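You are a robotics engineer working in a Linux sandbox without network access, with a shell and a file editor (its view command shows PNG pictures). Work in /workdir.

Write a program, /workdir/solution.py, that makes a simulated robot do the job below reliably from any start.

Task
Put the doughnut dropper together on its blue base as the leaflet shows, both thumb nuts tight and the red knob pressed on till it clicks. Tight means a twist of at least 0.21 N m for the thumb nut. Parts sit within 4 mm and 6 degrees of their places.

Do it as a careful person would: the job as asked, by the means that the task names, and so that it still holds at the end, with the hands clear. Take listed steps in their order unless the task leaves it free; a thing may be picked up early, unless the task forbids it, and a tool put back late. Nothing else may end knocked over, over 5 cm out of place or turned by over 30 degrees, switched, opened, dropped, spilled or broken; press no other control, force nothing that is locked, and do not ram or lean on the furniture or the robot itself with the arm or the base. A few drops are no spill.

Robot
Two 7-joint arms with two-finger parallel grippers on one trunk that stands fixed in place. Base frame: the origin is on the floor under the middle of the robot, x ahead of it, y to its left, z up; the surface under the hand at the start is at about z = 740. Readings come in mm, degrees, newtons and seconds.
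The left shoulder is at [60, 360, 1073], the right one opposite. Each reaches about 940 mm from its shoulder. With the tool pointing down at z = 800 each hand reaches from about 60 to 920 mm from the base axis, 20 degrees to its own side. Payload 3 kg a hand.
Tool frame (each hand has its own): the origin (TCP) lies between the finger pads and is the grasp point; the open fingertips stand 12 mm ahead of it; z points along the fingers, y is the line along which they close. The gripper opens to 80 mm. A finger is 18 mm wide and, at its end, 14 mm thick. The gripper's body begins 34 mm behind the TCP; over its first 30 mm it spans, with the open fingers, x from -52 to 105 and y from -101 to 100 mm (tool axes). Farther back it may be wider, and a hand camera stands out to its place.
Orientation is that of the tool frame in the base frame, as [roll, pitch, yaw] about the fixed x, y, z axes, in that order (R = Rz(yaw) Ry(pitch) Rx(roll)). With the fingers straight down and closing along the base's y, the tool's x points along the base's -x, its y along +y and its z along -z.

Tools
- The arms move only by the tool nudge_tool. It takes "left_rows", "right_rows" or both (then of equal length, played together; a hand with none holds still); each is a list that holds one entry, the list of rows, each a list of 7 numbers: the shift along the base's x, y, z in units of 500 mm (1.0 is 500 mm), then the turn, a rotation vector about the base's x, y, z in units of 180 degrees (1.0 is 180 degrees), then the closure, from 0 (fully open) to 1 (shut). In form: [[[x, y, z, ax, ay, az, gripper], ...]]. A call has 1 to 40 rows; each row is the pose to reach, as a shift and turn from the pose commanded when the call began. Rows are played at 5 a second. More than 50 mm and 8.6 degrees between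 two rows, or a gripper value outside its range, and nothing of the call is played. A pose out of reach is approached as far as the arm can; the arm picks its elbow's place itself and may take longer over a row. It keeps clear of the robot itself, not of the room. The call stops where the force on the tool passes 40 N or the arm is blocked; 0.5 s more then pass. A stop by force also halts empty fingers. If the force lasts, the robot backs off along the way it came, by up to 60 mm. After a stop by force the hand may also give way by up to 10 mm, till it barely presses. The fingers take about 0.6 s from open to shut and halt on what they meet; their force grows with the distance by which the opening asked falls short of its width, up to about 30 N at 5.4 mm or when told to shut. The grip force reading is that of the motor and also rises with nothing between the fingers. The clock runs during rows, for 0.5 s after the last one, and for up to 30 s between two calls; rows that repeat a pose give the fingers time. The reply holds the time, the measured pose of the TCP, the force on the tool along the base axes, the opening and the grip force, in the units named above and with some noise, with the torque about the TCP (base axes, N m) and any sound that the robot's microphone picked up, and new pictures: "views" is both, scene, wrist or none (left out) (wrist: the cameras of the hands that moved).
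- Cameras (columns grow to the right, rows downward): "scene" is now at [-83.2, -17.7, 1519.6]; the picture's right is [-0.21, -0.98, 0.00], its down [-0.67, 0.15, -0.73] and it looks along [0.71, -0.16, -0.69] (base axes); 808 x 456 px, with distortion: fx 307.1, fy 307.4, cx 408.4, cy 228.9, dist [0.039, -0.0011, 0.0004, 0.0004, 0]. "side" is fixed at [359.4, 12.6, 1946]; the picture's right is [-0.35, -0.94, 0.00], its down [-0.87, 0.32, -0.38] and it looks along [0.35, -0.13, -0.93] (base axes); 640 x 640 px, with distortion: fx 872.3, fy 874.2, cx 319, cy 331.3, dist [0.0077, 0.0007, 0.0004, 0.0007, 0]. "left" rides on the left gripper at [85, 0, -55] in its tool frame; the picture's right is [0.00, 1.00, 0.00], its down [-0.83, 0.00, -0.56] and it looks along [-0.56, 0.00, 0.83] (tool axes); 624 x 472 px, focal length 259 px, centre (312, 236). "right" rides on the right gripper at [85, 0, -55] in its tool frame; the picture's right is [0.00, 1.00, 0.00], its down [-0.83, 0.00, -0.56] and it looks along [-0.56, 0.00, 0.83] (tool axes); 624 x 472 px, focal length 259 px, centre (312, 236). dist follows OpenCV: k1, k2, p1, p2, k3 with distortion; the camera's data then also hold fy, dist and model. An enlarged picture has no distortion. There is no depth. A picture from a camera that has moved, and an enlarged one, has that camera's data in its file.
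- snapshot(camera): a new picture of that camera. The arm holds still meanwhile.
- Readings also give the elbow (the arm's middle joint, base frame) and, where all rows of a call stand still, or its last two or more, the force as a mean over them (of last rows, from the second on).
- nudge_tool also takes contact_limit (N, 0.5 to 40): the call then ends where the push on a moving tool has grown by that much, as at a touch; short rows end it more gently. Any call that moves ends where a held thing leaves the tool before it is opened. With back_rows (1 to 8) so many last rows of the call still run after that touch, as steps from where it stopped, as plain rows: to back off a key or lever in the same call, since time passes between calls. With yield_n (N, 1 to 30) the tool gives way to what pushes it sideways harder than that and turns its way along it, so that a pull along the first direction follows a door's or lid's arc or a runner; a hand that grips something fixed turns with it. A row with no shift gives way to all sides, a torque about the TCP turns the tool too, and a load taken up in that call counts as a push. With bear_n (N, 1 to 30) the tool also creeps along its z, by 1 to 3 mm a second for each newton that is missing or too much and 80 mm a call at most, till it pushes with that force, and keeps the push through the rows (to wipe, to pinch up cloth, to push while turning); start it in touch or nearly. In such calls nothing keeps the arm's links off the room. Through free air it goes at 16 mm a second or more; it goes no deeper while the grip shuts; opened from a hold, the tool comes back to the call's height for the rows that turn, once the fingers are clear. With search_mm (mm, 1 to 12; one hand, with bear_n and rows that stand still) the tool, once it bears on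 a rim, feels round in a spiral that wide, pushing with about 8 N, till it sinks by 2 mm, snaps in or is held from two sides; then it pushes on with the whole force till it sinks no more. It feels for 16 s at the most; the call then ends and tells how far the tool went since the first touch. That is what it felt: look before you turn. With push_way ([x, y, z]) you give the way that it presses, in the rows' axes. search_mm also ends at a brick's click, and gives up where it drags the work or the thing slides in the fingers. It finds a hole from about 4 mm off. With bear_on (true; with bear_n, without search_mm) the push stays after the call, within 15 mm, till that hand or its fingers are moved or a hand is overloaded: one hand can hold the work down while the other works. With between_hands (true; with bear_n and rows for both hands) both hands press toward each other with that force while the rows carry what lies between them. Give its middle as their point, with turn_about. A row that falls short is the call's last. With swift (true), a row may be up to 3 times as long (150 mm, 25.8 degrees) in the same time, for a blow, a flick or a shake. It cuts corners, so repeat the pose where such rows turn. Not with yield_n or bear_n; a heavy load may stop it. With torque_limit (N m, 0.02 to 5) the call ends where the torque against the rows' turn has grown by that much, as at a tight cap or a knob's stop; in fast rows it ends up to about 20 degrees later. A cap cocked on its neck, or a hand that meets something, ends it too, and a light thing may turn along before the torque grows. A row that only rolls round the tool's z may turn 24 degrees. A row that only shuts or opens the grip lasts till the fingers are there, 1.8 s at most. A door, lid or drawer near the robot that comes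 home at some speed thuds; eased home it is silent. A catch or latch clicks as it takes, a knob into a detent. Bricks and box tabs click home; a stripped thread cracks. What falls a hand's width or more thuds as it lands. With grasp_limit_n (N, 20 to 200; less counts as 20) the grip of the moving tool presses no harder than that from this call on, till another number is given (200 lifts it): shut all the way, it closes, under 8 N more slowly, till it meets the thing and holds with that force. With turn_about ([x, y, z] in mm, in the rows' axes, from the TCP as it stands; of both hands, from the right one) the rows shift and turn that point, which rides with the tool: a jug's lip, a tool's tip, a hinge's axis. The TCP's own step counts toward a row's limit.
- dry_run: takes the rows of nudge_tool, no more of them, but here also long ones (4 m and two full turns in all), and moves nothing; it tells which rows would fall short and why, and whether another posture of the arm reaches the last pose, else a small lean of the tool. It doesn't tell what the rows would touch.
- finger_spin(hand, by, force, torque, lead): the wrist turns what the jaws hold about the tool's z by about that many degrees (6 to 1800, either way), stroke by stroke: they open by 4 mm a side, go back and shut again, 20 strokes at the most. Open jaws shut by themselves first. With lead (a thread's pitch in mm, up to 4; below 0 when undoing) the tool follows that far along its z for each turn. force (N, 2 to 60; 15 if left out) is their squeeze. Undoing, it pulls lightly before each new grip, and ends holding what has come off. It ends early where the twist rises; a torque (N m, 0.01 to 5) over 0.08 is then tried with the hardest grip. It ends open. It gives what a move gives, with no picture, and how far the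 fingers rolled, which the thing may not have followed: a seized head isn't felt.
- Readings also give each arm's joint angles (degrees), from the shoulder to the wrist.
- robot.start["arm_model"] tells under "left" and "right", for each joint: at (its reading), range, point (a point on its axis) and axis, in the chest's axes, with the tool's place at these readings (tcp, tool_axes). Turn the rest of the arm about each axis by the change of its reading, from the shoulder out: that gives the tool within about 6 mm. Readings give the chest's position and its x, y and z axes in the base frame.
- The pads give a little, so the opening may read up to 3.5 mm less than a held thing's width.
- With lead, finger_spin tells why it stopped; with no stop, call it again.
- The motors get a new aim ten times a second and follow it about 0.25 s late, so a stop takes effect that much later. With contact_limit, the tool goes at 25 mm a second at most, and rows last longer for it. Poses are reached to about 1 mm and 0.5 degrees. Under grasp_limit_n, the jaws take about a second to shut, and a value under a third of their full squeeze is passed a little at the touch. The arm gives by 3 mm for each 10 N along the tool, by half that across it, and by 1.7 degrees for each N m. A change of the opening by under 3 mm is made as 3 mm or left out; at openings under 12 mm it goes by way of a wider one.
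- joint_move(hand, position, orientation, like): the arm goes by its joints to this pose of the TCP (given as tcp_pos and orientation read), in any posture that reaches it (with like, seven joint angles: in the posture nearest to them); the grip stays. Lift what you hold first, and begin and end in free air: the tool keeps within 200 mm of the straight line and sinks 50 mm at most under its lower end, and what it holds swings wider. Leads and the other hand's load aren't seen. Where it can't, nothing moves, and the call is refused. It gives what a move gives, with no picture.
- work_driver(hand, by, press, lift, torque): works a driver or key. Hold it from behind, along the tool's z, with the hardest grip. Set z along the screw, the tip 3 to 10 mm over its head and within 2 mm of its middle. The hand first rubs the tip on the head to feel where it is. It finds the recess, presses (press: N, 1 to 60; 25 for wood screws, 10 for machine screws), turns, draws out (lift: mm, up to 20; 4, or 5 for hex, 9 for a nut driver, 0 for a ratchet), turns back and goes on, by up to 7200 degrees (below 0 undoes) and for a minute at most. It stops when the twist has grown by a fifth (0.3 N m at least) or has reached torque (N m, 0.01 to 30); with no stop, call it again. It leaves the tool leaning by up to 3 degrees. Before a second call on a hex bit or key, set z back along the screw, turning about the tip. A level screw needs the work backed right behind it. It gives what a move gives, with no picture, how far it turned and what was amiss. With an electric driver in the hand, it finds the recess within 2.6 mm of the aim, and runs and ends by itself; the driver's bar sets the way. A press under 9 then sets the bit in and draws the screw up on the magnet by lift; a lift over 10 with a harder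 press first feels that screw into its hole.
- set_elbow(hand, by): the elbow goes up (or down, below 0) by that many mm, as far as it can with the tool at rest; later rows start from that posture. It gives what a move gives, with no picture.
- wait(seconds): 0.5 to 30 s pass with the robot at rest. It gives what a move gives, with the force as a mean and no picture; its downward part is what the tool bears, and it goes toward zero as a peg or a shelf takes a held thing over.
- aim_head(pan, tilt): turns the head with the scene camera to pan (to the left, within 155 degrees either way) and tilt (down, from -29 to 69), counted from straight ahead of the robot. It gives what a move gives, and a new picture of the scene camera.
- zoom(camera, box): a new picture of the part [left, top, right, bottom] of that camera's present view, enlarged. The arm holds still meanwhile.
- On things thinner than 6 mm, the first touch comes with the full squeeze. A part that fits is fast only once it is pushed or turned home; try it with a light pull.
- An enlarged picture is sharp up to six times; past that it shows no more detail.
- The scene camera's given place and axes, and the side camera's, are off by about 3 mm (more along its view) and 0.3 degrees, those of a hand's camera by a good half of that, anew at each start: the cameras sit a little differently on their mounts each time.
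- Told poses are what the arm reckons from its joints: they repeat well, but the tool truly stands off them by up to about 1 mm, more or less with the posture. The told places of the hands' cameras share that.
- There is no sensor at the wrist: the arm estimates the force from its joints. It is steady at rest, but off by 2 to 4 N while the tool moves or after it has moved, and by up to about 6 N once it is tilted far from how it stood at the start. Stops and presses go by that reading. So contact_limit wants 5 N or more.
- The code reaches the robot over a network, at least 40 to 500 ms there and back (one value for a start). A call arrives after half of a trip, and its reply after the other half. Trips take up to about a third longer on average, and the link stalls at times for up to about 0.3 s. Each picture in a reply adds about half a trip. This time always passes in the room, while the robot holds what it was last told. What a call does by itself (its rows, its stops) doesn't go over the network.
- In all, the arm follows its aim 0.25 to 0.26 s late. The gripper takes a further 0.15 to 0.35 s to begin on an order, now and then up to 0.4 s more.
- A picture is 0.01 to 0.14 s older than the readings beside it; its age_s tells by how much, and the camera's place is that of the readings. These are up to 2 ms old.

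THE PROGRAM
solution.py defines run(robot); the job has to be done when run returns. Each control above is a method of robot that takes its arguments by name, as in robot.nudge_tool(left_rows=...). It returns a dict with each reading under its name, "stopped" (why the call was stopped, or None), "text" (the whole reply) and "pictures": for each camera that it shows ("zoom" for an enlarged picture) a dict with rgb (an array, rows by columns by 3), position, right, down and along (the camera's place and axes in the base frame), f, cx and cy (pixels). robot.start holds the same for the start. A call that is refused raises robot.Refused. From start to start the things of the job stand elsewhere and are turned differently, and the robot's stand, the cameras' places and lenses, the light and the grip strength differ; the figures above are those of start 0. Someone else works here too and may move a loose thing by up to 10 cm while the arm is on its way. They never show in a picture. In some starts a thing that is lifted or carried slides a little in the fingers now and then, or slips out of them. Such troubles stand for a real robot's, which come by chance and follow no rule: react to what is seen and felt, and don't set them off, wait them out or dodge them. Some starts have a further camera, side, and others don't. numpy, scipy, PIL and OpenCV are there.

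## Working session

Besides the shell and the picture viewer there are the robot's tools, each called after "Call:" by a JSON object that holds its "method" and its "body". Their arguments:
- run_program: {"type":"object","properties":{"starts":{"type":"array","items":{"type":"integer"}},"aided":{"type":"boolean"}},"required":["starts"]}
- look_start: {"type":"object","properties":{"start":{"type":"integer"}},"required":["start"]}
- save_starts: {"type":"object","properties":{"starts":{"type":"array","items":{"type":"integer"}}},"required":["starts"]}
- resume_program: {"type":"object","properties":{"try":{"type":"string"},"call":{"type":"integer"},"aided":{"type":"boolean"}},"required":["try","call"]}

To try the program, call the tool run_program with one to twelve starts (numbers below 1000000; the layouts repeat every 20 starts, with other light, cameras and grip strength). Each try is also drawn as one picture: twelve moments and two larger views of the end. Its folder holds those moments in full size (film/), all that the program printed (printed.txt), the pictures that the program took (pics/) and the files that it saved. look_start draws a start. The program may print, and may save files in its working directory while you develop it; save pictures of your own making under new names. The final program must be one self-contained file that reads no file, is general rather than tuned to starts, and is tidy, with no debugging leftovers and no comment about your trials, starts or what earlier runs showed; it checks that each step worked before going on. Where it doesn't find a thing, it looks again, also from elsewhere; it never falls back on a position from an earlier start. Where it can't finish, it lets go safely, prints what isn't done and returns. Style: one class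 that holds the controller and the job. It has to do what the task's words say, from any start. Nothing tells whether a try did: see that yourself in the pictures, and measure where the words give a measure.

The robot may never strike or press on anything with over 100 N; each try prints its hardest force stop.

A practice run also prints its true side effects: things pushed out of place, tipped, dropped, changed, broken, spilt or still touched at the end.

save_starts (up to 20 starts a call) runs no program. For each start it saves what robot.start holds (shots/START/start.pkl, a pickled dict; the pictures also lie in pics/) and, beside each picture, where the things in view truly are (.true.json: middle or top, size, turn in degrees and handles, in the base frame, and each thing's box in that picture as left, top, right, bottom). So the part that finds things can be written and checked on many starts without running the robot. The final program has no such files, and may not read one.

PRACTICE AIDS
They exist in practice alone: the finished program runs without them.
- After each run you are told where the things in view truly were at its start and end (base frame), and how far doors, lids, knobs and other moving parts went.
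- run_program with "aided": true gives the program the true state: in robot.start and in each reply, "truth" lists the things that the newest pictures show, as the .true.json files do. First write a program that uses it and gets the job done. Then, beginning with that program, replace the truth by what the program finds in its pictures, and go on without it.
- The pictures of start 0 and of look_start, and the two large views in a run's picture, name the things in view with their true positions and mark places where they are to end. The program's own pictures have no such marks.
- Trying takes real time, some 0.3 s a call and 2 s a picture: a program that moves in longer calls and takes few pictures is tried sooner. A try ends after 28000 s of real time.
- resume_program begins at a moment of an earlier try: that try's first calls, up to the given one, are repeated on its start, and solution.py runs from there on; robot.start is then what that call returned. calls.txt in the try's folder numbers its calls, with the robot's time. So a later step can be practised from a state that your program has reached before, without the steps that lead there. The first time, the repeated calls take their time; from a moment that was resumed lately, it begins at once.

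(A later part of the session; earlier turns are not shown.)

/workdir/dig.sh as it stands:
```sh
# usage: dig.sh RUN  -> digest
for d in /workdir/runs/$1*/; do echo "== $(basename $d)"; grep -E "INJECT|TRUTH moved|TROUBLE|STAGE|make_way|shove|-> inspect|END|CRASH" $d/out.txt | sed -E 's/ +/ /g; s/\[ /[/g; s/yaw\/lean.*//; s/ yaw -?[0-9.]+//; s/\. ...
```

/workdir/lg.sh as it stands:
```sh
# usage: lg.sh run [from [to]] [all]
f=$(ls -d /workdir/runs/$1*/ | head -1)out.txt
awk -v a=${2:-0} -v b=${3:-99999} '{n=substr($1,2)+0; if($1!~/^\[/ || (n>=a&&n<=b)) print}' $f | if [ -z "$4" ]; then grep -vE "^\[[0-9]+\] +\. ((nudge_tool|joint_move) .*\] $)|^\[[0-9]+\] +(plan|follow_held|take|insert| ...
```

Call:
{"method": "run_program", "body": {"starts": [108,109,110,111,112,113,114,115,116,117], "aided": true}}

```text
start 108: the program ran to its end; ended at 1404 s after 460 calls; force stops 0; side effects: none; picture: runs/029_start108/film.png
truly, at the start (base frame, mm): dropper base middle [745.0, -125.0, 807.0], turned -92.0 degrees; drip pan middle [706.0, 167.0, 764.0], turned -92.0 degrees; bridge plate middle [678.0, -377.0, 770.0], turned -92.0 degrees; forming sleeve middle [774.0, -296.0, 774.0], turned -92.0 degrees; batter hopper middle [830.0, 127.0, 795.0], turned -92.0 degrees; dropper plunger middle [793.0, -452.0, 839.0], turned -2.0 degrees; spacer tube middle [741.0, 30.0, 787.0], turned -92.0 degrees; spacer tube middle [801.0, 28.0, 787.0], turned -92.0 degrees; plunger knob middle [771.0, -376.0, 766.0], turned 178.0 degrees; thumb nut middle [678.0, 78.0, 760.0], turned 178.0 degrees; thumb nut middle [676.0, 18.0, 760.0], turned 178.0 degrees; doughnut dropper board middle [805.0, -127.0, 762.0], turned -92.0 degrees
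truly, at the end (base frame, mm): dropper base middle [745.0, -125.0, 807.0], turned -92.0 degrees; drip pan middle [746.0, -124.0, 779.0], turned 17.0 degrees; bridge plate middle [744.0, -125.0, 841.0], turned -92.0 degrees; forming sleeve middle [745.0, -126.0, 834.0], turned -122.0 degrees; batter hopper middle [745.0, -127.0, 887.0], turned -66.0 degrees; dropper plunger middle [745.0, -126.0, 898.0], turned 88.0 degrees; spacer tube middle [742.0, -205.0, 802.0], turned -117.0 degrees; spacer tube middle [748.0, -45.0, 802.0], turned -155.0 degrees; plunger knob middle [745.0, -126.0, 990.0], turned -154.0 degrees; thumb nut middle [748.0, -45.0, 860.0], turned 176.0 degrees; thumb nut middle [742.0, -205.0, 860.0], turned 116.0 degrees; doughnut dropper board middle [805.0, -127.0, 762.0], turned -92.0 degrees; leaflet middle [1095.0, -129.0, 873.0], turned -89.0 degrees
truly, parts that move: pedal bin lid turns from 0 (shut) to 94 (open) degrees: -0 at the start, -0 to -0 on the way, -0 at the end
Trouble in the task to fit the drip pan: it slipped out of the fingers.
Trouble in the task to fit the forming sleeve: it slipped out of the fingers.
Trouble in the task to fit the plunger: it slipped out of the fingers.
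Trouble in the task to fit the plunger: it slipped out of the fingers.
Trouble in the task to fit the knob: it slipped out of the fingers.
The dropper is put together.

start 109: the program ran to its end; ended at 2105 s after 664 calls; force stops 0; side effects: none; picture: runs/029_start109/film.png
truly, at the start (base frame, mm): dropper base middle [734.0, -122.0, 807.0], turned -93.0 degrees; drip pan middle [702.0, 170.0, 764.0], turned -93.0 degrees; bridge plate middle [661.0, -373.0, 770.0], turned -93.0 degrees; forming sleeve middle [759.0, -294.0, 774.0], turned -93.0 degrees; batter hopper middle [824.0, 128.0, 795.0], turned -93.0 degrees; dropper plunger middle [775.0, -450.0, 839.0], turned -3.0 degrees; spacer tube middle [734.0, 33.0, 787.0], turned -93.0 degrees; spacer tube middle [794.0, 29.0, 787.0], turned -93.0 degrees; plunger knob middle [754.0, -374.0, 766.0], turned 177.0 degrees; thumb nut middle [671.0, 82.0, 760.0], turned 177.0 degrees; thumb nut middle [668.0, 22.0, 760.0], turned 177.0 degrees
truly, at the end (base frame, mm): dropper base middle [734.0, -122.0, 807.0], turned -93.0 degrees; drip pan middle [734.0, -122.0, 779.0], turned -126.0 degrees; bridge plate middle [735.0, -122.0, 841.0], turned 86.0 degrees; forming sleeve middle [735.0, -123.0, 834.0], turned -113.0 degrees; batter hopper middle [516.0, -217.0, 783.0], turned -60.0 degrees; dropper plunger middle [736.0, -123.0, 857.0], turned 86.0 degrees; spacer tube middle [730.0, -202.0, 802.0], turned -112.0 degrees; spacer tube middle [740.0, -42.0, 802.0], turned -153.0 degrees; plunger knob middle [754.0, -374.0, 766.0], turned 177.0 degrees; thumb nut middle [739.0, -43.0, 860.0], turned 174.0 degrees; thumb nut middle [729.0, -202.0, 860.0], turned -120.0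 degrees
truly, parts that move: pedal bin lid turns from 0 (shut) to 94 (open) degrees: -0 at the start, -0 to -0 on the way, -0 at the end
Trouble in the task to fit the spacer tube: it slipped out of the fingers.
Trouble in the task to fit the bridge plate: it slipped out of the fingers.
Trouble in the task to fit the thumb nut: it slipped out of the fingers.
Trouble in the task to fit the plunger: it slipped out of the fingers.
Trouble in the task to fit the plunger: the arm fell short.
Trouble in the task to fit the plunger: the arm fell short.
Trouble in the task to fit the plunger: it doesn't seem to sit right.
Trouble in the task to fit the plunger: it doesn't seem to sit right.
Trouble in the task to fit the plunger: it doesn't seem to sit right.
Trouble in the task to fit the plunger: it doesn't seem to sit right.
Trouble in the task to fit the plunger: it doesn't seem to sit right.
Not done: fit the plunger

start 110: the program ran to its end; ended at 1190 s after 425 calls; force stops 0; side effects: none; picture: runs/029_start110/film.png
truly, at the start (base frame, mm): dropper base middle [761.0, -125.0, 807.0], turned -89.0 degrees; drip pan middle [707.0, 164.0, 764.0], turned -89.0 degrees; bridge plate middle [706.0, -381.0, 770.0], turned -89.0 degrees; forming sleeve middle [798.0, -295.0, 774.0], turned -89.0 degrees; batter hopper middle [832.0, 131.0, 795.0], turned -89.0 degrees; dropper plunger middle [825.0, -449.0, 839.0], turned 1.0 degrees; spacer tube middle [749.0, 30.0, 787.0], turned -89.0 degrees; spacer tube middle [809.0, 31.0, 787.0], turned -89.0 degrees; plunger knob middle [799.0, -374.0, 766.0], turned -179.0 degrees; thumb nut middle [683.0, 74.0, 760.0], turned -179.0 degrees; thumb nut middle [684.0, 14.0, 760.0],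 turned -179.0 degrees
truly, at the end (base frame, mm): dropper base middle [761.0, -125.0, 807.0], turned -89.0 degrees; drip pan middle [760.0, -125.0, 779.0], turned -118.0 degrees; bridge plate middle [761.0, -125.0, 841.0], turned -90.0 degrees; forming sleeve middle [761.0, -125.0, 834.0], turned -44.0 degrees; batter hopper middle [762.0, -126.0, 887.0], turned -66.0 degrees; dropper plunger middle [762.0, -126.0, 898.0], turned 91.0 degrees; spacer tube middle [762.0, -206.0, 802.0], turned -119.0 degrees; spacer tube middle [759.0, -45.0, 802.0], turned -141.0 degrees; plunger knob middle [762.0, -126.0, 990.0], turned 144.0 degrees; thumb nut middle [760.0, -45.0, 860.0], turned 152.0 degrees; thumb nut middle [762.0, -205.0, 860.0], turned 9.0 degrees; doughnut dropper board middle [821.0, -124.0, 762.0], turned -89.0 degrees; leaflet middle [1110.0, -128.0, 873.0], turned -90.0 degrees
Trouble in the task to fit the thumb nut: it slipped out of the fingers.
Trouble in the task to fit the thumb nut: it slipped out of the fingers.
Trouble in the task to fit the batter hopper: it slipped out of the fingers.
Trouble in the task to fit the knob: it slipped out of the fingers.
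The dropper is put together.

start 111: the program ran to its end; ended at 1030 s after 425 calls; force stops 0; side effects: none; picture: runs/029_start111/film.png
truly, at the start (base frame, mm): dropper base middle [749.0, -119.0, 807.0], turned -92.0 degrees; drip pan middle [708.0, 173.0, 764.0], turned -92.0 degrees; bridge plate middle [682.0, -372.0, 770.0], turned -92.0 degrees; forming sleeve middle [778.0, -290.0, 774.0], turned -92.0 degrees; batter hopper middle [832.0, 134.0, 795.0], turned -92.0 degrees; dropper plunger middle [798.0, -445.0, 839.0], turned -2.0 degrees; spacer tube middle [744.0, 37.0, 787.0], turned -92.0 degrees; spacer tube middle [804.0, 35.0, 787.0], turned -92.0 degrees; plunger knob middle [775.0, -370.0, 766.0], turned 178.0 degrees; thumb nut middle [680.0, 84.0, 760.0], turned 178.0 degrees; thumb nut middle [678.0, 24.0, 760.0], turned 178.0 degrees
truly, at the end (base frame, mm): dropper base middle [748.0, -119.0, 807.0], turned -92.0 degrees; drip pan middle [749.0, -119.0, 779.0], turned -152.0 degrees; bridge plate middle [748.0, -118.0, 841.0], turned 88.0 degrees; forming sleeve middle [748.0, -118.0, 834.0], turned 100.0 degrees; batter hopper middle [749.0, -119.0, 887.0], turned -79.0 degrees; dropper plunger middle [749.0, -118.0, 898.0], turned 88.0 degrees; spacer tube middle [745.0, -199.0, 802.0], turned -104.0 degrees; spacer tube middle [751.0, -38.0, 802.0], turned -158.0 degrees; plunger knob middle [750.0, -118.0, 990.0], turned -154.0 degrees; thumb nut middle [751.0, -39.0, 860.0], turned 161.0 degrees; thumb nut middle [746.0, -199.0, 860.0], turned 116.0 degrees; doughnut dropper board middle [809.0, -121.0, 762.0], turned -92.0 degrees; leaflet middle [1113.0, -149.0, 873.0], turned -89.0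 degrees
truly, parts that move: pedal bin lid turns from 0 (shut) to 94 (open) degrees: -0 at the start, -0 to -0 on the way, -0 at the end
Trouble in the task to fit the spacer tube: it slipped out of the fingers.
Trouble in the task to fit the bridge plate: it slipped out of the fingers.
Trouble in the task to fit the bridge plate: it slipped out of the fingers.
Trouble in the task to fit the forming sleeve: the fingers didn't close on it as they should.
Trouble in the task to fit the forming sleeve: it slipped out of the fingers.
The dropper is put together.

start 112: the program ran to its end; ended at 1464 s after 507 calls; force stops 0; side effects: none; picture: runs/029_start112/film.png
truly, at the start (base frame, mm): dropper base middle [765.0, -124.0, 807.0], turned -91.0 degrees; drip pan middle [718.0, 167.0, 764.0], turned -91.0 degrees; bridge plate middle [704.0, -378.0, 770.0], turned -91.0 degrees; forming sleeve middle [798.0, -294.0, 774.0], turned -91.0 degrees; batter hopper middle [843.0, 130.0, 795.0], turned -91.0 degrees; dropper plunger middle [821.0, -450.0, 839.0], turned -1.0 degrees; spacer tube middle [757.0, 31.0, 787.0], turned -91.0 degrees; spacer tube middle [817.0, 30.0, 787.0], turned -91.0 degrees; plunger knob middle [797.0, -374.0, 766.0], turned 179.0 degrees; thumb nut middle [692.0, 77.0, 760.0], turned 179.0 degrees; thumb nut middle [692.0, 17.0, 760.0], turned 179.0 degrees
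truly, at the end (base frame, mm): dropper base middle [765.0, -124.0, 807.0], turned -91.0 degrees; drip pan middle [764.0, -123.0, 779.0], turned -116.0 degrees; bridge plate middle [764.0, -124.0, 841.0], turned -91.0 degrees; forming sleeve middle [765.0, -123.0, 834.0], turned -153.0 degrees; batter hopper middle [765.0, -124.0, 887.0], turned -77.0 degrees; dropper plunger middle [765.0, -124.0, 898.0], turned 89.0 degrees; spacer tube middle [764.0, -204.0, 802.0], turned 6.0 degrees; spacer tube middle [765.0, -44.0, 802.0], turned -137.0 degrees; plunger knob middle [797.0, -374.0, 766.0], turned 179.0 degrees; thumb nut middle [766.0, -44.0, 860.0], turned 179.0 degrees; thumb nut middle [764.0, -204.0, 860.0], turned -152.0 degrees; doughnut dropper board middle [825.0, -125.0, 762.0], turned -91.0 degrees; leaflet middle [1111.0, -127.0, 873.0], turned -92.0 degrees
Trouble in the task to fit the drip pan: it slipped out of the fingers.
Trouble in the task to fit the spacer tube: it slipped out of the fingers.
Trouble in the task to fit the bridge plate: it slipped out of the fingers.
Trouble in the task to fit the thumb nut: it slipped out of the fingers.
Trouble in the task to fit the forming sleeve: it slipped out of the fingers.
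Trouble in the task to fit the forming sleeve: it slipped out of the fingers.
Trouble in the task to fit the plunger: it slipped out of the fingers.
The dropper is put together.

start 113: the program ran to its end; ended at 746 s after 273 calls; force stops 0; side effects: none; picture: runs/029_start113/film.png
truly, at the start (base frame, mm): dropper base middle [771.0, -122.0, 807.0], turned -90.0 degrees; drip pan middle [723.0, 169.0, 764.0], turned -90.0 degrees; bridge plate middle [712.0, -376.0, 770.0], turned -90.0 degrees; forming sleeve middle [806.0, -292.0, 774.0], turned -90.0 degrees; batter hopper middle [848.0, 133.0, 795.0], turned -90.0 degrees; dropper plunger middle [830.0, -447.0, 839.0], turned 0.0 degrees; spacer tube middle [762.0, 33.0, 787.0], turned -90.0 degrees; spacer tube middle [822.0, 33.0, 787.0], turned -90.0 degrees; plunger knob middle [805.0, -372.0, 766.0], turned 180.0 degrees; thumb nut middle [697.0, 79.0, 760.0], turned 180.0 degrees; thumb nut middle [697.0, 19.0, 760.0], turned 180.0 degrees
truly, at the end (base frame, mm): dropper base middle [771.0, -122.0, 807.0], turned -90.0 degrees; drip pan middle [771.0, -122.0, 779.0], turned -54.0 degrees; bridge plate middle [772.0, -121.0, 841.0], turned -90.0 degrees; forming sleeve middle [772.0, -121.0, 834.0], turned -128.0 degrees; batter hopper middle [848.0, 133.0, 795.0], turned -90.0 degrees; dropper plunger middle [830.0, -447.0, 839.0], turned 0.0 degrees; spacer tube middle [771.0, -202.0, 802.0], turned -101.0 degrees; spacer tube middle [771.0, -41.0, 802.0], turned -174.0 degrees; plunger knob middle [805.0, -372.0, 766.0], turned 180.0 degrees; thumb nut middle [771.0, -42.0, 860.0], turned 179.0 degrees; thumb nut middle [771.0, -202.0, 860.0], turned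 119.0 degrees; doughnut dropper board middle [831.0, -122.0, 762.0], turned -90.0 degrees; leaflet middle [1109.0, -128.0, 873.0], turned -91.0 degrees
Trouble in the task to fit the drip pan: it slipped out of the fingers.
Trouble in the task to fit the spacer tube: it slipped out of the fingers.
Trouble in the task to fit the spacer tube: it slipped out of the fingers.
Trouble in the task to fit the forming sleeve: it slipped out of the fingers.
The dropper is put together.

start 114: the program ran to its end; ended at 1202 s after 456 calls; force stops 0; side effects: none; picture: runs/029_start114/film.png
truly, at the start (base frame, mm): dropper base middle [746.0, -122.0, 807.0], turned -91.0 degrees; drip pan middle [702.0, 169.0, 764.0], turned -91.0 degrees; bridge plate middle [683.0, -375.0, 770.0], turned -91.0 degrees; forming sleeve middle [777.0, -292.0, 774.0], turned -91.0 degrees; batter hopper middle [826.0, 132.0, 795.0], turned -91.0 degrees; dropper plunger middle [799.0, -448.0, 839.0], turned -1.0 degrees; spacer tube middle [739.0, 34.0, 787.0], turned -91.0 degrees; spacer tube middle [799.0, 32.0, 787.0], turned -91.0 degrees; plunger knob middle [776.0, -372.0, 766.0], turned 179.0 degrees; thumb nut middle [675.0, 80.0, 760.0], turned 179.0 degrees; thumb nut middle [674.0, 20.0, 760.0], turned 179.0 degrees; doughnut dropper board middle [806.0, -123.0, 762.0], turned -91.0 degrees
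truly, at the end (base frame, mm): dropper base middle [745.0, -122.0, 807.0], turned -91.0 degrees; drip pan middle [745.0, -123.0, 779.0], turned -149.0 degrees; bridge plate middle [745.0, -121.0, 841.0], turned -91.0 degrees; forming sleeve middle [745.0, -122.0, 834.0], turned -48.0 degrees; batter hopper middle [744.0, -123.0, 887.0], turned -65.0 degrees; dropper plunger middle [745.0, -122.0, 898.0], turned 89.0 degrees; spacer tube middle [744.0, -202.0, 802.0], turned -108.0 degrees; spacer tube middle [746.0, -41.0, 802.0], turned -167.0 degrees; plunger knob middle [745.0, -122.0, 990.0], turned -148.0 degrees; thumb nut middle [747.0, -42.0, 860.0], turned -141.0 degrees; thumb nut middle [744.0, -202.0, 860.0], turned 118.0 degrees; doughnut dropper board middle [806.0, -123.0, 762.0], turned -91.0 degrees; leaflet middle [1104.0, -164.0, 873.0], turned -88.0 degrees
truly, parts that move: pedal bin lid turns from 0 (shut) to 94 (open) degrees: -0 at the start, -0 to -0 on the way, -0 at the end
Trouble in the task to fit the spacer tube: it slipped out of the fingers.
Trouble in the task to fit the thumb nut: it slipped out of the fingers.
Trouble in the task to fit the plunger: it slipped out of the fingers.
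Trouble in the task to fit the knob: it slipped out of the fingers.
The dropper is put together.

start 115: the program ran to its end; ended at 985 s after 363 calls; force stops 0; side effects: none; picture: runs/029_start115/film.png
truly, at the start (base frame, mm): dropper base middle [762.0, -127.0, 807.0], turned -91.0 degrees; drip pan middle [716.0, 164.0, 764.0], turned -91.0 degrees; bridge plate middle [701.0, -381.0, 770.0], turned -91.0 degrees; forming sleeve middle [795.0, -297.0, 774.0], turned -91.0 degrees; batter hopper middle [841.0, 127.0, 795.0], turned -91.0 degrees; dropper plunger middle [818.0, -453.0, 839.0], turned -1.0 degrees; spacer tube middle [754.0, 28.0, 787.0], turned -91.0 degrees; spacer tube middle [814.0, 27.0, 787.0], turned -91.0 degrees; plunger knob middle [794.0, -377.0, 766.0], turned 179.0 degrees; thumb nut middle [690.0, 74.0, 760.0], turned 179.0 degrees; thumb nut middle [689.0, 14.0, 760.0], turned 179.0 degrees
truly, at the end (base frame, mm): dropper base middle [762.0, -127.0, 807.0], turned -91.0 degrees; drip pan middle [763.0, -127.0, 779.0], turned -121.0 degrees; bridge plate middle [763.0, -127.0, 841.0], turned -91.0 degrees; forming sleeve middle [763.0, -127.0, 834.0], turned 68.0 degrees; batter hopper middle [841.0, 127.0, 795.0], turned -91.0 degrees; dropper plunger middle [818.0, -453.0, 839.0], turned -1.0 degrees; spacer tube middle [762.0, -207.0, 802.0], turned -122.0 degrees; spacer tube middle [763.0, -48.0, 802.0], turned -174.0 degrees; plunger knob middle [794.0, -377.0, 766.0], turned 179.0 degrees; thumb nut middle [763.0, -47.0, 860.0], turned -126.0 degrees; thumb nut middle [761.0, -207.0, 860.0], turned -115.0 degrees; doughnut dropper board middle [822.0, -128.0, 762.0], turned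 -91.0 degrees; leaflet middle [1110.0, -128.0, 873.0], turned -90.0 degrees
Trouble in the task to fit the spacer tube: it slipped out of the fingers.
Trouble in the task to fit the thumb nut: it slipped out of the fingers.
Trouble in the task to fit the thumb nut: it slipped out of the fingers.
Trouble in the task to fit the thumb nut: it slipped out of the fingers.
Trouble in the task to fit the forming sleeve: it slipped out of the fingers.
The dropper is put together.

start 116: the program ran to its end; ended at 5610 s after 1123 calls; force stops 0; side effects: none; picture: runs/029_start116/film.png
truly, at the start (base frame, mm): dropper base middle [748.0, -121.0, 807.0], turned -89.0 degrees; drip pan middle [691.0, 168.0, 764.0], turned -89.0 degrees; bridge plate middle [697.0, -377.0, 770.0], turned -89.0 degrees; forming sleeve middle [788.0, -290.0, 774.0], turned -89.0 degrees; batter hopper middle [817.0, 136.0, 795.0], turned -89.0 degrees; dropper plunger middle [817.0, -444.0, 839.0], turned 1.0 degrees; spacer tube middle [734.0, 34.0, 787.0], turned -89.0 degrees; spacer tube middle [794.0, 36.0, 787.0], turned -89.0 degrees; plunger knob middle [790.0, -370.0, 766.0], turned -179.0 degrees; thumb nut middle [668.0, 77.0, 760.0], turned -179.0 degrees; thumb nut middle [670.0, 17.0, 760.0], turned -179.0 degrees
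truly, at the end (base frame, mm): dropper base middle [748.0, -121.0, 807.0], turned -89.0 degrees; drip pan middle [749.0, -121.0, 779.0], turned -149.0 degrees; bridge plate middle [748.0, -120.0, 841.0], turned -88.0 degrees; forming sleeve middle [748.0, -119.0, 834.0], turned -42.0 degrees; batter hopper middle [748.0, -119.0, 887.0], turned -91.0 degrees; dropper plunger middle [676.0, -172.0, 807.0], turned 129.0 degrees; spacer tube middle [750.0, -200.0, 802.0], turned 155.0 degrees; spacer tube middle [746.0, -41.0, 802.0], turned -147.0 degrees; plunger knob middle [790.0, -370.0, 766.0], turned -179.0 degrees; thumb nut middle [746.0, -41.0, 860.0], turned -178.0 degrees; thumb nut middle [750.0, -201.0, 860.0], turned -148.0 degrees
Trouble in the task to fit the spacer tube: it slipped out of the fingers.
Trouble in the task to fit the spacer tube: the arm was stopped in row 2 (right hand): the arm was blocked (forearm on something outside); the commanded pose is now the measured one.
Trouble in the task to fit the spacer tube: the arm was stopped in row 3 (right hand): the arm was blocked; the commanded pose is now the measured one.
Trouble in the task to fit the thumb nut: it slipped out of the fingers.
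Trouble in the task to fit the batter hopper: it slipped out of the fingers.
Trouble in the task to fit the plunger: it slipped out of the fingers.
The plunger is nowhere to be seen.
Trouble in the task to fit the plunger: it hasn't been found.
The plunger is nowhere to be seen.
Trouble in the task to fit the plunger: it hasn't been found.
The plunger is nowhere to be seen.
Trouble in the task to fit the plunger: it hasn't been found.
The plunger is nowhere to be seen.
Trouble in the task to fit the plunger: it hasn't been found.
The plunger is nowhere to be seen.
Trouble in the task to fit the plunger: it hasn't been found.
The plunger is nowhere to be seen.
Trouble in the task to fit the plunger: it hasn't been found.
The plunger is nowhere to be seen.
Trouble in the task to fit the plunger: it hasn't been found.
Not done: fit the plunger

start 117: the program ran to its end; ended at 100 s after 45 calls; force stops 0; side effects: none; picture: runs/029_start117/film.png
truly, at the start (base frame, mm): dropper base middle [766.0, -122.0, 807.0], turned -91.0 degrees; drip pan middle [720.0, 168.0, 764.0], turned -91.0 degrees; bridge plate middle [706.0, -377.0, 770.0], turned -91.0 degrees; forming sleeve middle [800.0, -293.0, 774.0], turned -91.0 degrees; batter hopper middle [844.0, 132.0, 795.0], turned -91.0 degrees; dropper plunger middle [823.0, -448.0, 839.0], turned -1.0 degrees; spacer tube middle [758.0, 33.0, 787.0], turned -91.0 degrees; spacer tube middle [818.0, 32.0, 787.0], turned -91.0 degrees; plunger knob middle [799.0, -373.0, 766.0], turned 179.0 degrees; thumb nut middle [694.0, 78.0, 760.0], turned 179.0 degrees; thumb nut middle [693.0, 18.0, 760.0], turned 179.0 degrees; doughnut dropper board middle [826.0, -123.0, 762.0], turned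 -91.0 degrees
truly, at the end (base frame, mm): dropper base middle [766.0, -122.0, 807.0], turned -91.0 degrees; drip pan middle [649.0, -73.0, 760.0], turned -132.0 degrees; bridge plate middle [706.0, -377.0, 770.0], turned -91.0 degrees; forming sleeve middle [800.0, -293.0, 774.0], turned -91.0 degrees; batter hopper middle [844.0, 132.0, 795.0], turned -91.0 degrees; dropper plunger middle [823.0, -448.0, 839.0], turned -1.0 degrees; spacer tube middle [758.0, 33.0, 787.0], turned -91.0 degrees; spacer tube middle [818.0, 32.0, 787.0], turned -91.0 degrees; plunger knob middle [799.0, -373.0, 766.0], turned 179.0 degrees; thumb nut middle [694.0, 78.0, 760.0], turned 179.0 degrees; thumb nut middle [693.0, 18.0, 760.0], turned 179.0 degrees
Trouble in the task to fit the drip pan: it slipped out of the fingers.
Trouble in the task to fit the drip pan: the arm fell short.
Trouble in the task to fit the drip pan: the arm fell short.
Trouble in the task to fit the drip pan: the arm fell short.
Trouble in the task to fit the drip pan: the arm fell short.
Trouble in the task to fit the drip pan: the arm fell short.
Trouble in the task to fit the drip pan: the arm fell short.
Trouble in the task to fit the drip pan: the arm fell short.
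Not done: fit the drip pan, fit the spacer tube, fit the spacer tube, fit the bridge plate, fit the thumb nut, tighten the thumb nut, fit the thumb nut, tighten the thumb nut, fit the forming sleeve, fit the batter hopper
```

```bash
cd /workdir; bash dig.sh 029_start117; bash lg.sh 029_start117 33 45 all | cut -c1-260; bash dig.sh 029_start109 | tail -42;  bash dig.sh 029_start116 | head -40
```

```text
== 029_start117
[30] INJ {'step': 0, 'at': 273, 'tilt': -20, 'up': 30}
[33] TROUBLE it slipped out of the fingers
[37] TROUBLE the arm fell short
[45] END real 145
[33] . nudge_tool r 6 t 77.8 [611.7 -74.6 867.4] o 0.0 F [0.6, 2.4, -1.6] q [30 25 -6 128 -22 -1 -20] 
[33] TROUBLE it slipped out of the fingers
[33] free_hands (real 124s)
[34] . nudge_tool r 24 t 84.5 [324.2 -223.2 897.1] o 0.0 F [0.9, 1.8, 1.3] q [15 -16 0 165 -142 -4 90] 
[35] . nudge_tool r 40 t 86.3 [261.7 -249.4 905.7] o 0.0 F [2.4, 2.2, 0.2] q [9 -32 12 175 -153 -10 108] right hand out of reach, approached as far as the arm can: row 3 (row 3: joint 4, 7 at its end 
[36] . nudge_tool r 40 t 90.8 [363.2 -212.8 931.7] o 0.0 F [1.7, 3.8, -0.5] q [36 -27 -22 174 -81 14 34] right hand out of reach, approached as far as the arm can: row 17 (row 17: joint 4 at its end (
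[37] . nudge_tool r 3 t 92.0 [382.7 -215.3 931.4] o 0.0 F [-1.2, 2.6, 0.4] q [34 -21 -27 170 -85 4 34] 
[37] TROUBLE the arm fell short
[37] free_hands (real 138s)
[38] . nudge_tool r 40 t 93.2 [367.2 -221.9 932.2] o 0.0 F [2.5, 3.4, 0.5] q [33 -25 -28 174 -83 5 31] right hand out of reach, approached as far as the arm can: row 2 (row 2: joint 4 at its end (1 is
[39] . nudge_tool r 3 t 94.0 [367.4 -221.9 932.2] o 0.0 F [2.5, 3.2, 0.4] q [33 -25 -28 174 -83 5 31] right hand out of reach, approached as far as the arm can: row 1 (row 1: joint 4 at its end (1 is 
[39] TROUBLE the arm fell short
[39] free_hands (real 139s)
[40] . nudge_tool r 33 t 94.9 [367.4 -221.9 932.2] o 0.0 F [2.6, 3.3, 0.4] q [33 -25 -28 174 -83 5 31] right hand out of reach, approached as far as the arm can: row 1 (row 1: joint 4 at its end (1 is
[40] TROUBLE the arm fell short
[40] free_hands (real 140s)
[41] . nudge_tool r 33 t 95.8 [367.4 -221.9 932.2] o 0.0 F [2.6, 3.3, 0.4] q [33 -25 -28 174 -83 5 31] right hand out of reach, approached as far as the arm can: row 1 (row 1: joint 4 at its end (1 is
[41] TROUBLE the arm fell short
[41] free_hands (real 141s)
[42] . nudge_tool r 33 t 96.8 [367.4 -221.9 932.2] o 0.0 F [2.6, 3.2, 0.4] q [33 -25 -28 174 -83 5 31] right hand out of reach, approached as far as the arm can: row 1 (row 1: joint 4 at its end (1 is
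[42] TROUBLE the arm fell short
[42] free_hands (real 142s)
[43] . nudge_tool r 33 t 97.7 [367.4 -221.9 932.2] o 0.0 F [2.5, 3.3, 0.3] q [33 -25 -28 174 -83 5 31] right hand out of reach, approached as far as the arm can: row 1 (row 1: joint 4 at its end (1 is
[43] TROUBLE the arm fell short
[43] free_hands (real 143s)
[44] . nudge_tool r 33 t 98.6 [367.4 -221.9 932.2] o 0.0 F [2.5, 3.3, 0.5] q [33 -25 -28 174 -83 5 31] right hand out of reach, approached as far as the arm can: row 1 (row 1: joint 4 at its end (1 is
[44] TROUBLE the arm fell short
[44] free_hands (real 144s)
[45] . nudge_tool r 33 t 99.6 [367.4 -221.9 932.2] o 0.0 F [2.5, 3.3, 0.4] q [33 -25 -28 174 -83 5 31] right hand out of reach, approached as far as the arm can: row 1 (row 1: joint 4 at its end (1 is
[45] TROUBLE the arm fell short
[45] END real 145
[85] TROUBLE it slipped out of the fingers
[97] -> inspect True
[108] INJ {'step': 3, 'at': 111}
[110] TROUBLE it slipped out of the fingers
[119] -> inspect False
[128] -> inspect True
[167] INJ {'step': 4, 'at': 86}
[169] TROUBLE it slipped out of the fingers
[181] -> inspect True
[291] INJ {'step': 8, 'at': 329}
[292] T batter hopper [517, -202, 783] tilt 180
[293] TROUBLE it slipped out of the fingers
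[302] -> inspect False
[312] -> inspect True
[312] -> left STAGE tilt 0 cost 9.64 w 14.2 lift 0 
[317] T batter hopper [516, -212, 783] tilt 180
[317] TROUBLE the arm fell short
[325] -> left STAGE tilt 0 cost 9.64 w 14.2 lift 0 
[328] T batter hopper [516, -217, 783] tilt 180
[329] -> left STAGE tilt 0 cost 9.86 w 8 lift 0 
[343] -> left STAGE tilt 93 cost 13.98 w lift 2 
[347] T dropper plunger [525, 198, 747] tilt 87
[359] -> inspect True
[392] T dropper plunger [735, -122, 857] tilt 0
[401] TROUBLE it doesn't seem to sit right
[417] -> inspect False
[450] -> inspect True
[469] T dropper plunger [735, -122, 857] tilt 0
[472] TROUBLE it doesn't seem to sit right
[486] -> inspect False
[503] -> inspect True
[520] T dropper plunger [734, -123, 857] tilt 0
[525] TROUBLE it doesn't seem to sit right
[539] -> inspect False
[571] -> inspect True
[590] T dropper plunger [734, -123, 857] tilt 0
[593] TROUBLE it doesn't seem to sit right
[607] -> inspect False
[638] -> inspect True
[655] T dropper plunger [735, -125, 858] tilt 1
[660] TROUBLE it doesn't seem to sit right
[664] END real 2793
== 029_start116
[62] INJ {'step': 1, 'at': 230}
[64] TROUBLE it slipped out of the fingers
[75] -> inspect True
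[97] TROUBLE the arm was stopped in row 2 (right hand): the arm was blocked (forearm on something outside); th
[99] TROUBLE the arm was stopped in row 3 (right hand): the arm was blocked; the commanded pose is now the mea
[171] INJ {'step': 4, 'at': 267}
[173] TROUBLE it slipped out of the fingers
[184] -> inspect True
[269] INJ {'step': 7, 'at': 182}
[271] TROUBLE it slipped out of the fingers
[282] -> inspect False
[294] -> inspect True
[331] INJ {'step': 8, 'at': 355, 'tilt': 30, 'up': 30}
[334] TROUBLE it slipped out of the fingers
[345] -> inspect False
[438] TROUBLE it hasn't been found
[450] -> inspect False
[545] TROUBLE it hasn't been found
[557] -> inspect False
[664] TROUBLE it hasn't been found
[674] -> inspect False
[776] TROUBLE it hasn't been found
[788] -> inspect False
[889] TROUBLE it hasn't been found
[901] -> inspect False
[1007] TROUBLE it hasn't been found
[1019] -> inspect False
[1119] TROUBLE it hasn't been found
[1123] END real 7228
```

```bash
cd /workdir; bash lg.sh 029_start117 20 33 all | cut -c1-200; echo; bash lg.sh 029_start116 75 104 all | cut -c1-200; grep -E "^\[(9[5-9]|10[0-3])\] +\. " runs/029_start116/out.txt | sed -E 's/ +/ /g' | cut -c1-140
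```

```text
[20] fit drip pan [20] sup 0.97 [720. 168.4 763.7] tilt 0.0 d [-1. -1.7 -0.3] err [0. 0.4 -0.3] ttilt 0
[20] plan drip pan (real 88s)
[20] -> right final cost 1.19 w 3.5 lift 0 yaw/lean (-255, 17) (59, 17) [680.7 157.8 773.2] [731.3 -101.5 788.3]
[21] . nudge_tool r 20 t 56.1 [650.6 -247.7 1140.8] o 80.0 F [1.7, 3.9, 0.1] q [21 7 -10 100 1 73 5] 
[22] . nudge_tool r 3 t 57.3 [650.2 -270.1 1140.3] o 80.0 F [1.3, 3.0, -0.5] q [20 7 -11 100 1 74 8] 
[23] . joint_move r t 58.2 [650.3 -269.9 1140.1] o 80.0 F [1.3, 2.6, -0.4] q [19 6 -11 100 1 73 8] 
[24] . nudge_tool r 20 t 63.2 [672.2 141.8 842.5] o 22.8 F [1.6, 0.8, 0.3] q [36 54 5 75 -18 38 -49] 
[25] . nudge_tool r 4 t 64.6 [673.3 155.9 796.6] o 22.8 F [1.5, 2.0, 2.1] q [37 61 5 69 -20 36 -51] 
[26] . nudge_tool r 1 {'contact_limit': 7} t 65.4 [674.3 155.7 796.8] o 22.8 F [0.5, 2.5, 0.8] q [37 61 5 69 -20 36 -51] 
[27] . nudge_tool r 5 {'contact_limit': 7} t 67.1 [680.7 157.7 774.2] o 22.8 F [0.7, 2.0, -0.1] q [37 65 5 64 -20 37 -52] 
[28] . nudge_tool r 2 t 68.5 [680.8 157.7 774.3] o 3.0 F [0.8, 1.4, 1.3] q [37 65 5 64 -20 36 -52] 
[29] . nudge_tool r 4 t 69.9 [679.8 157.8 817.8] o 2.9 F [1.5, 3.0, -0.5] q [37 60 6 67 -19 39 -53] 
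[29] follow_held (real 108s)
[30] fit drip pan [30] sup 0.99 [718.5 168.5 807.2] tilt 1.9 d [-0.9 -0.1 0. ] err [0.5 0.5 0.2] ttilt 2
[30] bring drip pan (real 111s)
[30] plan drip pan (real 111s)
[30] -> right final cost 0.94 w lift 0 yaw/lean (-254, -18) (60, -19) [680.5 157.5 816.7] [731.2 -102.2 788.2]
[30] INJECT drop {'step': 0, 'at': 273, 'tilt': -20, 'up': 30}
[31] . nudge_tool r 9 t 73.3 [611.3 -74.5 812.7] o 2.9 F [0.9, 4.3, -0.5] q [44 34 -16 118 -22 21 -12] 
[32] . nudge_tool r 8 t 75.9 [611.7 -74.4 842.7] o 18.9 F [1.2, 2.3, -0.3] q [32 29 -8 128 -22 -4 -19] 
[33] . nudge_tool r 6 t 77.8 [611.7 -74.6 867.4] o 0.0 F [0.6, 2.4, -1.6] q [30 25 -6 128 -22 -1 -20] 
[33] TROUBLE it slipped out of the fingers
[33] free_hands (real 124s)

[75] fit spacer tube [71, 75] sup 0.4 [637.5 -196. 760.2] tilt 71.3 d [-1.4 -0.2 -5.6] err [-0.5 -0. 10.2] ttilt 90
[75] fit spacer tube [71, 75] sup 0.35 [637.3 -195.6 762.3] tilt 66.9 d [-1.6 0.2 -3.6] err [-0.7 0.4 12.3] ttilt 90
[75] fit spacer tube [71, 75] sup 0.3 [654.2 -167.5 765.5] tilt 50.2 d [-0. 0.8 -0.4] err [16.2 28.5 15.5] ttilt 90
[75] fit spacer tube [71, 75] sup 0.25 [647.7 -198.6 810.5] tilt 68.2 d [-0.4 0.2 1.9] err [9.7 -2.6 60.5] ttilt 90
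[75] fit spacer tube [71, 75] sup 0.15 [638.8 -210.2 767.6] tilt 33.7 d [-0.1 0.9 -1.3] err [0.8 -14.2 17.6] ttilt 90
[75] fit spacer tube [71, 75] sup 0.29 [682.6 -196.5 805.2] tilt 85.7 d [0.9 -0.7 -0.4] err [44.6 -0.5 55.2] ttilt 90
[75] fit spacer tube [71, 75] sup 0.38 [682.7 -196.8 805. ] tilt 87.5 d [1. -1. -0.6] err [44.7 -0.8 55. ] ttilt 90
[75] fit spacer tube [71, 75] sup 0.6 [636.9 -198.3 756.4] tilt 85.2 d [-2. 0.6 -9.4] err [-1.1 -2.3 6.4] ttilt 90
[75] fit spacer tube [71, 75] sup 0.3 [656.8 -174.5 765.6] tilt 89.7 d [-0.5 -0.1 -0.2] err [18.8 21.5 15.6] ttilt 90
[75] fit spacer tube [71, 75] sup 0.66 [637.3 -198. 755.7] tilt 83.7 d [0.4 0.3 -0.8] err [-0.7 -2. 5.7] ttilt 90
[75] fit spacer tube [71] sup 0.85 [637.2 -198.2 756.2] tilt 83.7 d [-0.1 -0.1 0.5] err [-0.8 -2.2 6.2] ttilt 90
[75] fit spacer tube [75] sup 0.44 [637.5 -198.1 755.6] tilt 83.7 d [0.2 -0.1 -0.1] err [-0.5 -2.1 5.6] ttilt 90
[75] -> inspect True
[75] mount spacer tube (real 264s)
[75] take spacer tube (real 266s)
[75] plan spacer tube (real 266s)
[75] -> right final cost 7.15 w 22 lift 0 yaw/lean (-268, 36) (77, -50) [633.6 -167.9 765. ] [750.1 -206.3 834.1]
[76] . nudge_tool r 20 t 225.2 [627.4 -143.6 852.1] o 79.9 F [0.1, -2.9, 3.3] q [32 31 -6 109 -30 49 4] 
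[77] . nudge_tool r 10 t 227.9 [618.4 -132.4 817.5] o 79.9 F [-1.4, -1.6, 2.5] q [34 35 -4 109 -45 50 -23] 
[78] fit spacer tube [78] sup 0.85 [637.1 -195.4 754.8] tilt 83.7 d [-0.2 2.6 -0.9] err [-0.9 0.6 4.8] ttilt 90
[78] plan spacer tube (real 318s)
[78] -> right final cost 7.15 w 22 lift 0 yaw/lean (-268, 36) (77, -50) [633.5 -165.3 764.1] [750.1 -206.3 834.1]
[79] . nudge_tool r 18 t 235.7 [650.5 -269.9 1139.9] o 79.9 F [0.3, -1.6, 0.8] q [20 7 -12 100 1 74 8] 
[80] . joint_move r t 236.7 [650.6 -269.8 1140. ] o 79.9 F [0.4, -1.3, 0.8] q [20 7 -12 100 1 74 8] 
[81] . nudge_tool r 19 t 241.4 [627.6 -152.4 784.3] o 35.6 F [-0.9, -0.6, 2.6] q [33 39 -6 108 -47 47 -22] 
[82] . nudge_tool r 1 {'contact_limit': 7} t 242.3 [627.4 -151.7 784.5] o 35.6 F [-1.5, -1.3, 2.5] q [33 40 -6 108 -47 47 -22] 
[83] . nudge_tool r 6 {'contact_limit': 7} t 244.3 [633.6 -164.7 763.6] o 35.6 F [-0.7, -1.4, 2.1] q [32 42 -7 107 -48 45 -21] 
[84] . nudge_tool r 2 t 246.0 [633.5 -164.8 764.4] o 19.8 F [-0.5, -1.4, 4.1] q [32 42 -7 107 -48 45 -21] 
[85] . nudge_tool r 4 t 247.6 [632.7 -164.9 808.7] o 19.8 F [-0.5, -2.5, 0.3] q [32 36 -6 110 -47 47 -24] 
[85] follow_held (real 335s)
[86] fit spacer tube [86] sup 1.0 [637.3 -195.9 794.2] tilt 86.9 d [1.1 -0.4 -4.8] err [-0.7 -0.9 -0.8] ttilt 90
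[86] -> held change [-1.1 0.4 2.8] [-0.2 3.4 0.3]
[86] bring spacer tube (real 336s)
[86] plan spacer tube (real 336s)
[86] -> right final cost 5.01 w lift 0 yaw/lean (-268, 33) (77, -53) [631. -165.4 815.2] [748.7 -213.2 834.9]
[87] . nudge_tool r 20 t 253.3 [653.4 -216.9 854.8] o 19.8 F [1.2, -2.1, -3.8] q [-28 35 35 119 66 36 -134] 
[88] . nudge_tool r 2 t 254.5 [653.3 -216.6 854.7] o 19.8 F [1.1, -1.8, -3.5] q [-28 35 35 119 66 36 -133] 
[89] . nudge_tool r 10 t 257.4 [748.7 -212.8 964.7] o 19.8 F [-1.4, 0.0, -3.1] q [-23 34 31 100 51 46 -112] 
[89] follow_held (real 345s)
[90] fit spacer tube [90] sup 0.99 [751.6 -200.2 932.9] tilt 2.2 d [0. -0.3 0.2] err [-0.4 -0.2 -0.1] ttilt 177
[90] insert spacer tube (real 348s)
[91] fit base [91] sup 0.93 [747.8 -120.9 809. ] tilt 0.0 d [-1.3 -0.5 -0.2] err [-0.2 0.1 2. ] ttilt 0
[92] fit base [92] sup 0.97 [747.7 -120.9 808.9] tilt 0.0 d [-0. -0. -0.1] err [-0.3 0.1 1.9] ttilt 0
[92] follow_held (real 352s)
[93] fit spacer tube [93] sup 0.98 [751.6 -200.3 933. ] tilt 3.4 d [-0. -0.1 0.1] err [-0.4 -0.3 0. ] ttilt 177
[94] . nudge_tool r 5 t 261.5 [746.3 -215.1 933.1] o 19.8 F [-0.1, -2.4, -2.6] q [-25 38 32 101 55 45 -118] 
[95] . nudge_tool r 21 {'contact_limit': 7} t 266.4 [746.6 -214.3 832.9] o 19.8 F [-1.4, -2.5, -1.6] q [-23 50 32 97 55 40 -126] the right forearm leant on something, up to 27 N
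[96] . nudge_tool r 2 t 267.8 [746.3 -213.7 832.3] o 33.7 F [-1.7, -0.4, -2.0] q [-23 50 32 97 55 40 -126] the right forearm leant on something, up to 34 N | hardest press of base, trunk or arm so far
[97] . nudge_tool r 3 t 268.8 [744.3 -211.7 831.9] o 33.7 F [-0.3, -1.3, -2.9] q [-23 50 32 98 55 40 -126] the right forearm leant on something, up to 40 N | hardest press of base, trunk or arm so far
[97] TROUBLE the arm was stopped in row 2 (right hand): the arm was blocked (forearm on something outside); the commanded pose is now the measured one
[97] free_hands (real 399s)
[98] . nudge_tool r 2 t 270.4 [744.1 -211.4 831.9] o 47.9 F [-0.8, -1.8, -3.1] q [-23 50 32 98 55 40 -126] the right forearm leant on something, up to 12 N | hardest press of base, trunk or arm so far
[99] . nudge_tool r 7 t 271.6 [744.7 -212. 841.1] o 47.9 F [-0.9, -0.6, -2.7] q [-23 49 32 98 55 40 -125] the right forearm leant on something, up to 20 N | hardest press of base, trunk or arm so far:
[99] TROUBLE the arm was stopped in row 3 (right hand): the arm was blocked; the commanded pose is now the measured one
[99] free_hands (real 407s)
[100] . nudge_tool r 2 t 273.1 [744.6 -211.7 840.9] o 61.7 F [-0.9, -0.7, -3.2] q [-23 49 32 98 55 40 -125] hardest press of base, trunk or arm so far: 38 N | stops so far: 2
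[101] . nudge_tool r 5 t 274.9 [744. -212.2 872.8] o 61.7 F [1.0, -2.9, -3.9] q [-24 45 32 100 55 42 -123] the right forearm leant on something, up to 7 N | hardest press of base, trunk or arm so far:
[102] . nudge_tool r 20 t 279.8 [655.2 -267.1 1140.7] o 61.7 F [-0.7, -0.5, 1.8] q [-4 8 13 98 2 75 3] hardest press of base, trunk or arm so far: 38 N | stops so far: 2
[103] . nudge_tool r 3 t 281.1 [650.1 -270. 1140.7] o 61.7 F [-0.8, -0.7, 0.0] q [-3 6 12 100 -1 73 10] hardest press of base, trunk or arm so far: 38 N | stops so far: 2
[104] . joint_move r t 284.4 [440.3 -360.4 1140.1] o 61.7 F [-0.2, -0.1, 2.2] q [0 -32 0 140 0 72 -90] hardest press of base, trunk or arm so far: 38 N | stops so far: 2
[104] survey (real 431s)
[95] . nudge_tool r 21 {'contact_limit': 7} t 266.4 [ 746.6 -214.3 832.9] o 19.8 F [-1.4, -2.5, -1.6] q [ -23 50 32 97 55 40 -126] elb [ 341
[96] . nudge_tool r 2 t 267.8 [ 746.3 -213.7 832.3] o 33.7 F [-1.7, -0.4, -2.0] q [ -23 50 32 97 55 40 -126] elb [ 341 -433 1222] the right 
[97] . nudge_tool r 3 t 268.8 [ 744.3 -211.7 831.9] o 33.7 F [-0.3, -1.3, -2.9] q [ -23 50 32 98 55 40 -126] elb [ 341 -433 1222] the right 
[98] . nudge_tool r 2 t 270.4 [ 744.1 -211.4 831.9] o 47.9 F [-0.8, -1.8, -3.1] q [ -23 50 32 98 55 40 -126] elb [ 341 -433 1222] the right 
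[99] . nudge_tool r 7 t 271.6 [ 744.7 -212. 841.1] o 47.9 F [-0.9, -0.6, -2.7] q [ -23 49 32 98 55 40 -125] elb [ 338 -432 1228] the right f
[100] . nudge_tool r 2 t 273.1 [ 744.6 -211.7 840.9] o 61.7 F [-0.9, -0.7, -3.2] q [ -23 49 32 98 55 40 -125] elb [ 338 -432 1228] hardest p
[101] . nudge_tool r 5 t 274.9 [ 744. -212.2 872.8] o 61.7 F [1.0, -2.9, -3.9] q [ -24 45 32 100 55 42 -123] elb [ 327 -431 1247] the right 
[102] . nudge_tool r 20 t 279.8 [ 655.2 -267.1 1140.7] o 61.7 F [-0.7, -0.5, 1.8] q [-4 8 13 98 2 75 3] elb [ 185 -351 1375] hardest press o
[103] . nudge_tool r 3 t 281.1 [ 650.1 -270. 1140.7] o 61.7 F [-0.8, -0.7, 0.0] q [ -3 6 12 100 -1 73 10] elb [ 177 -349 1378] hardest press
```

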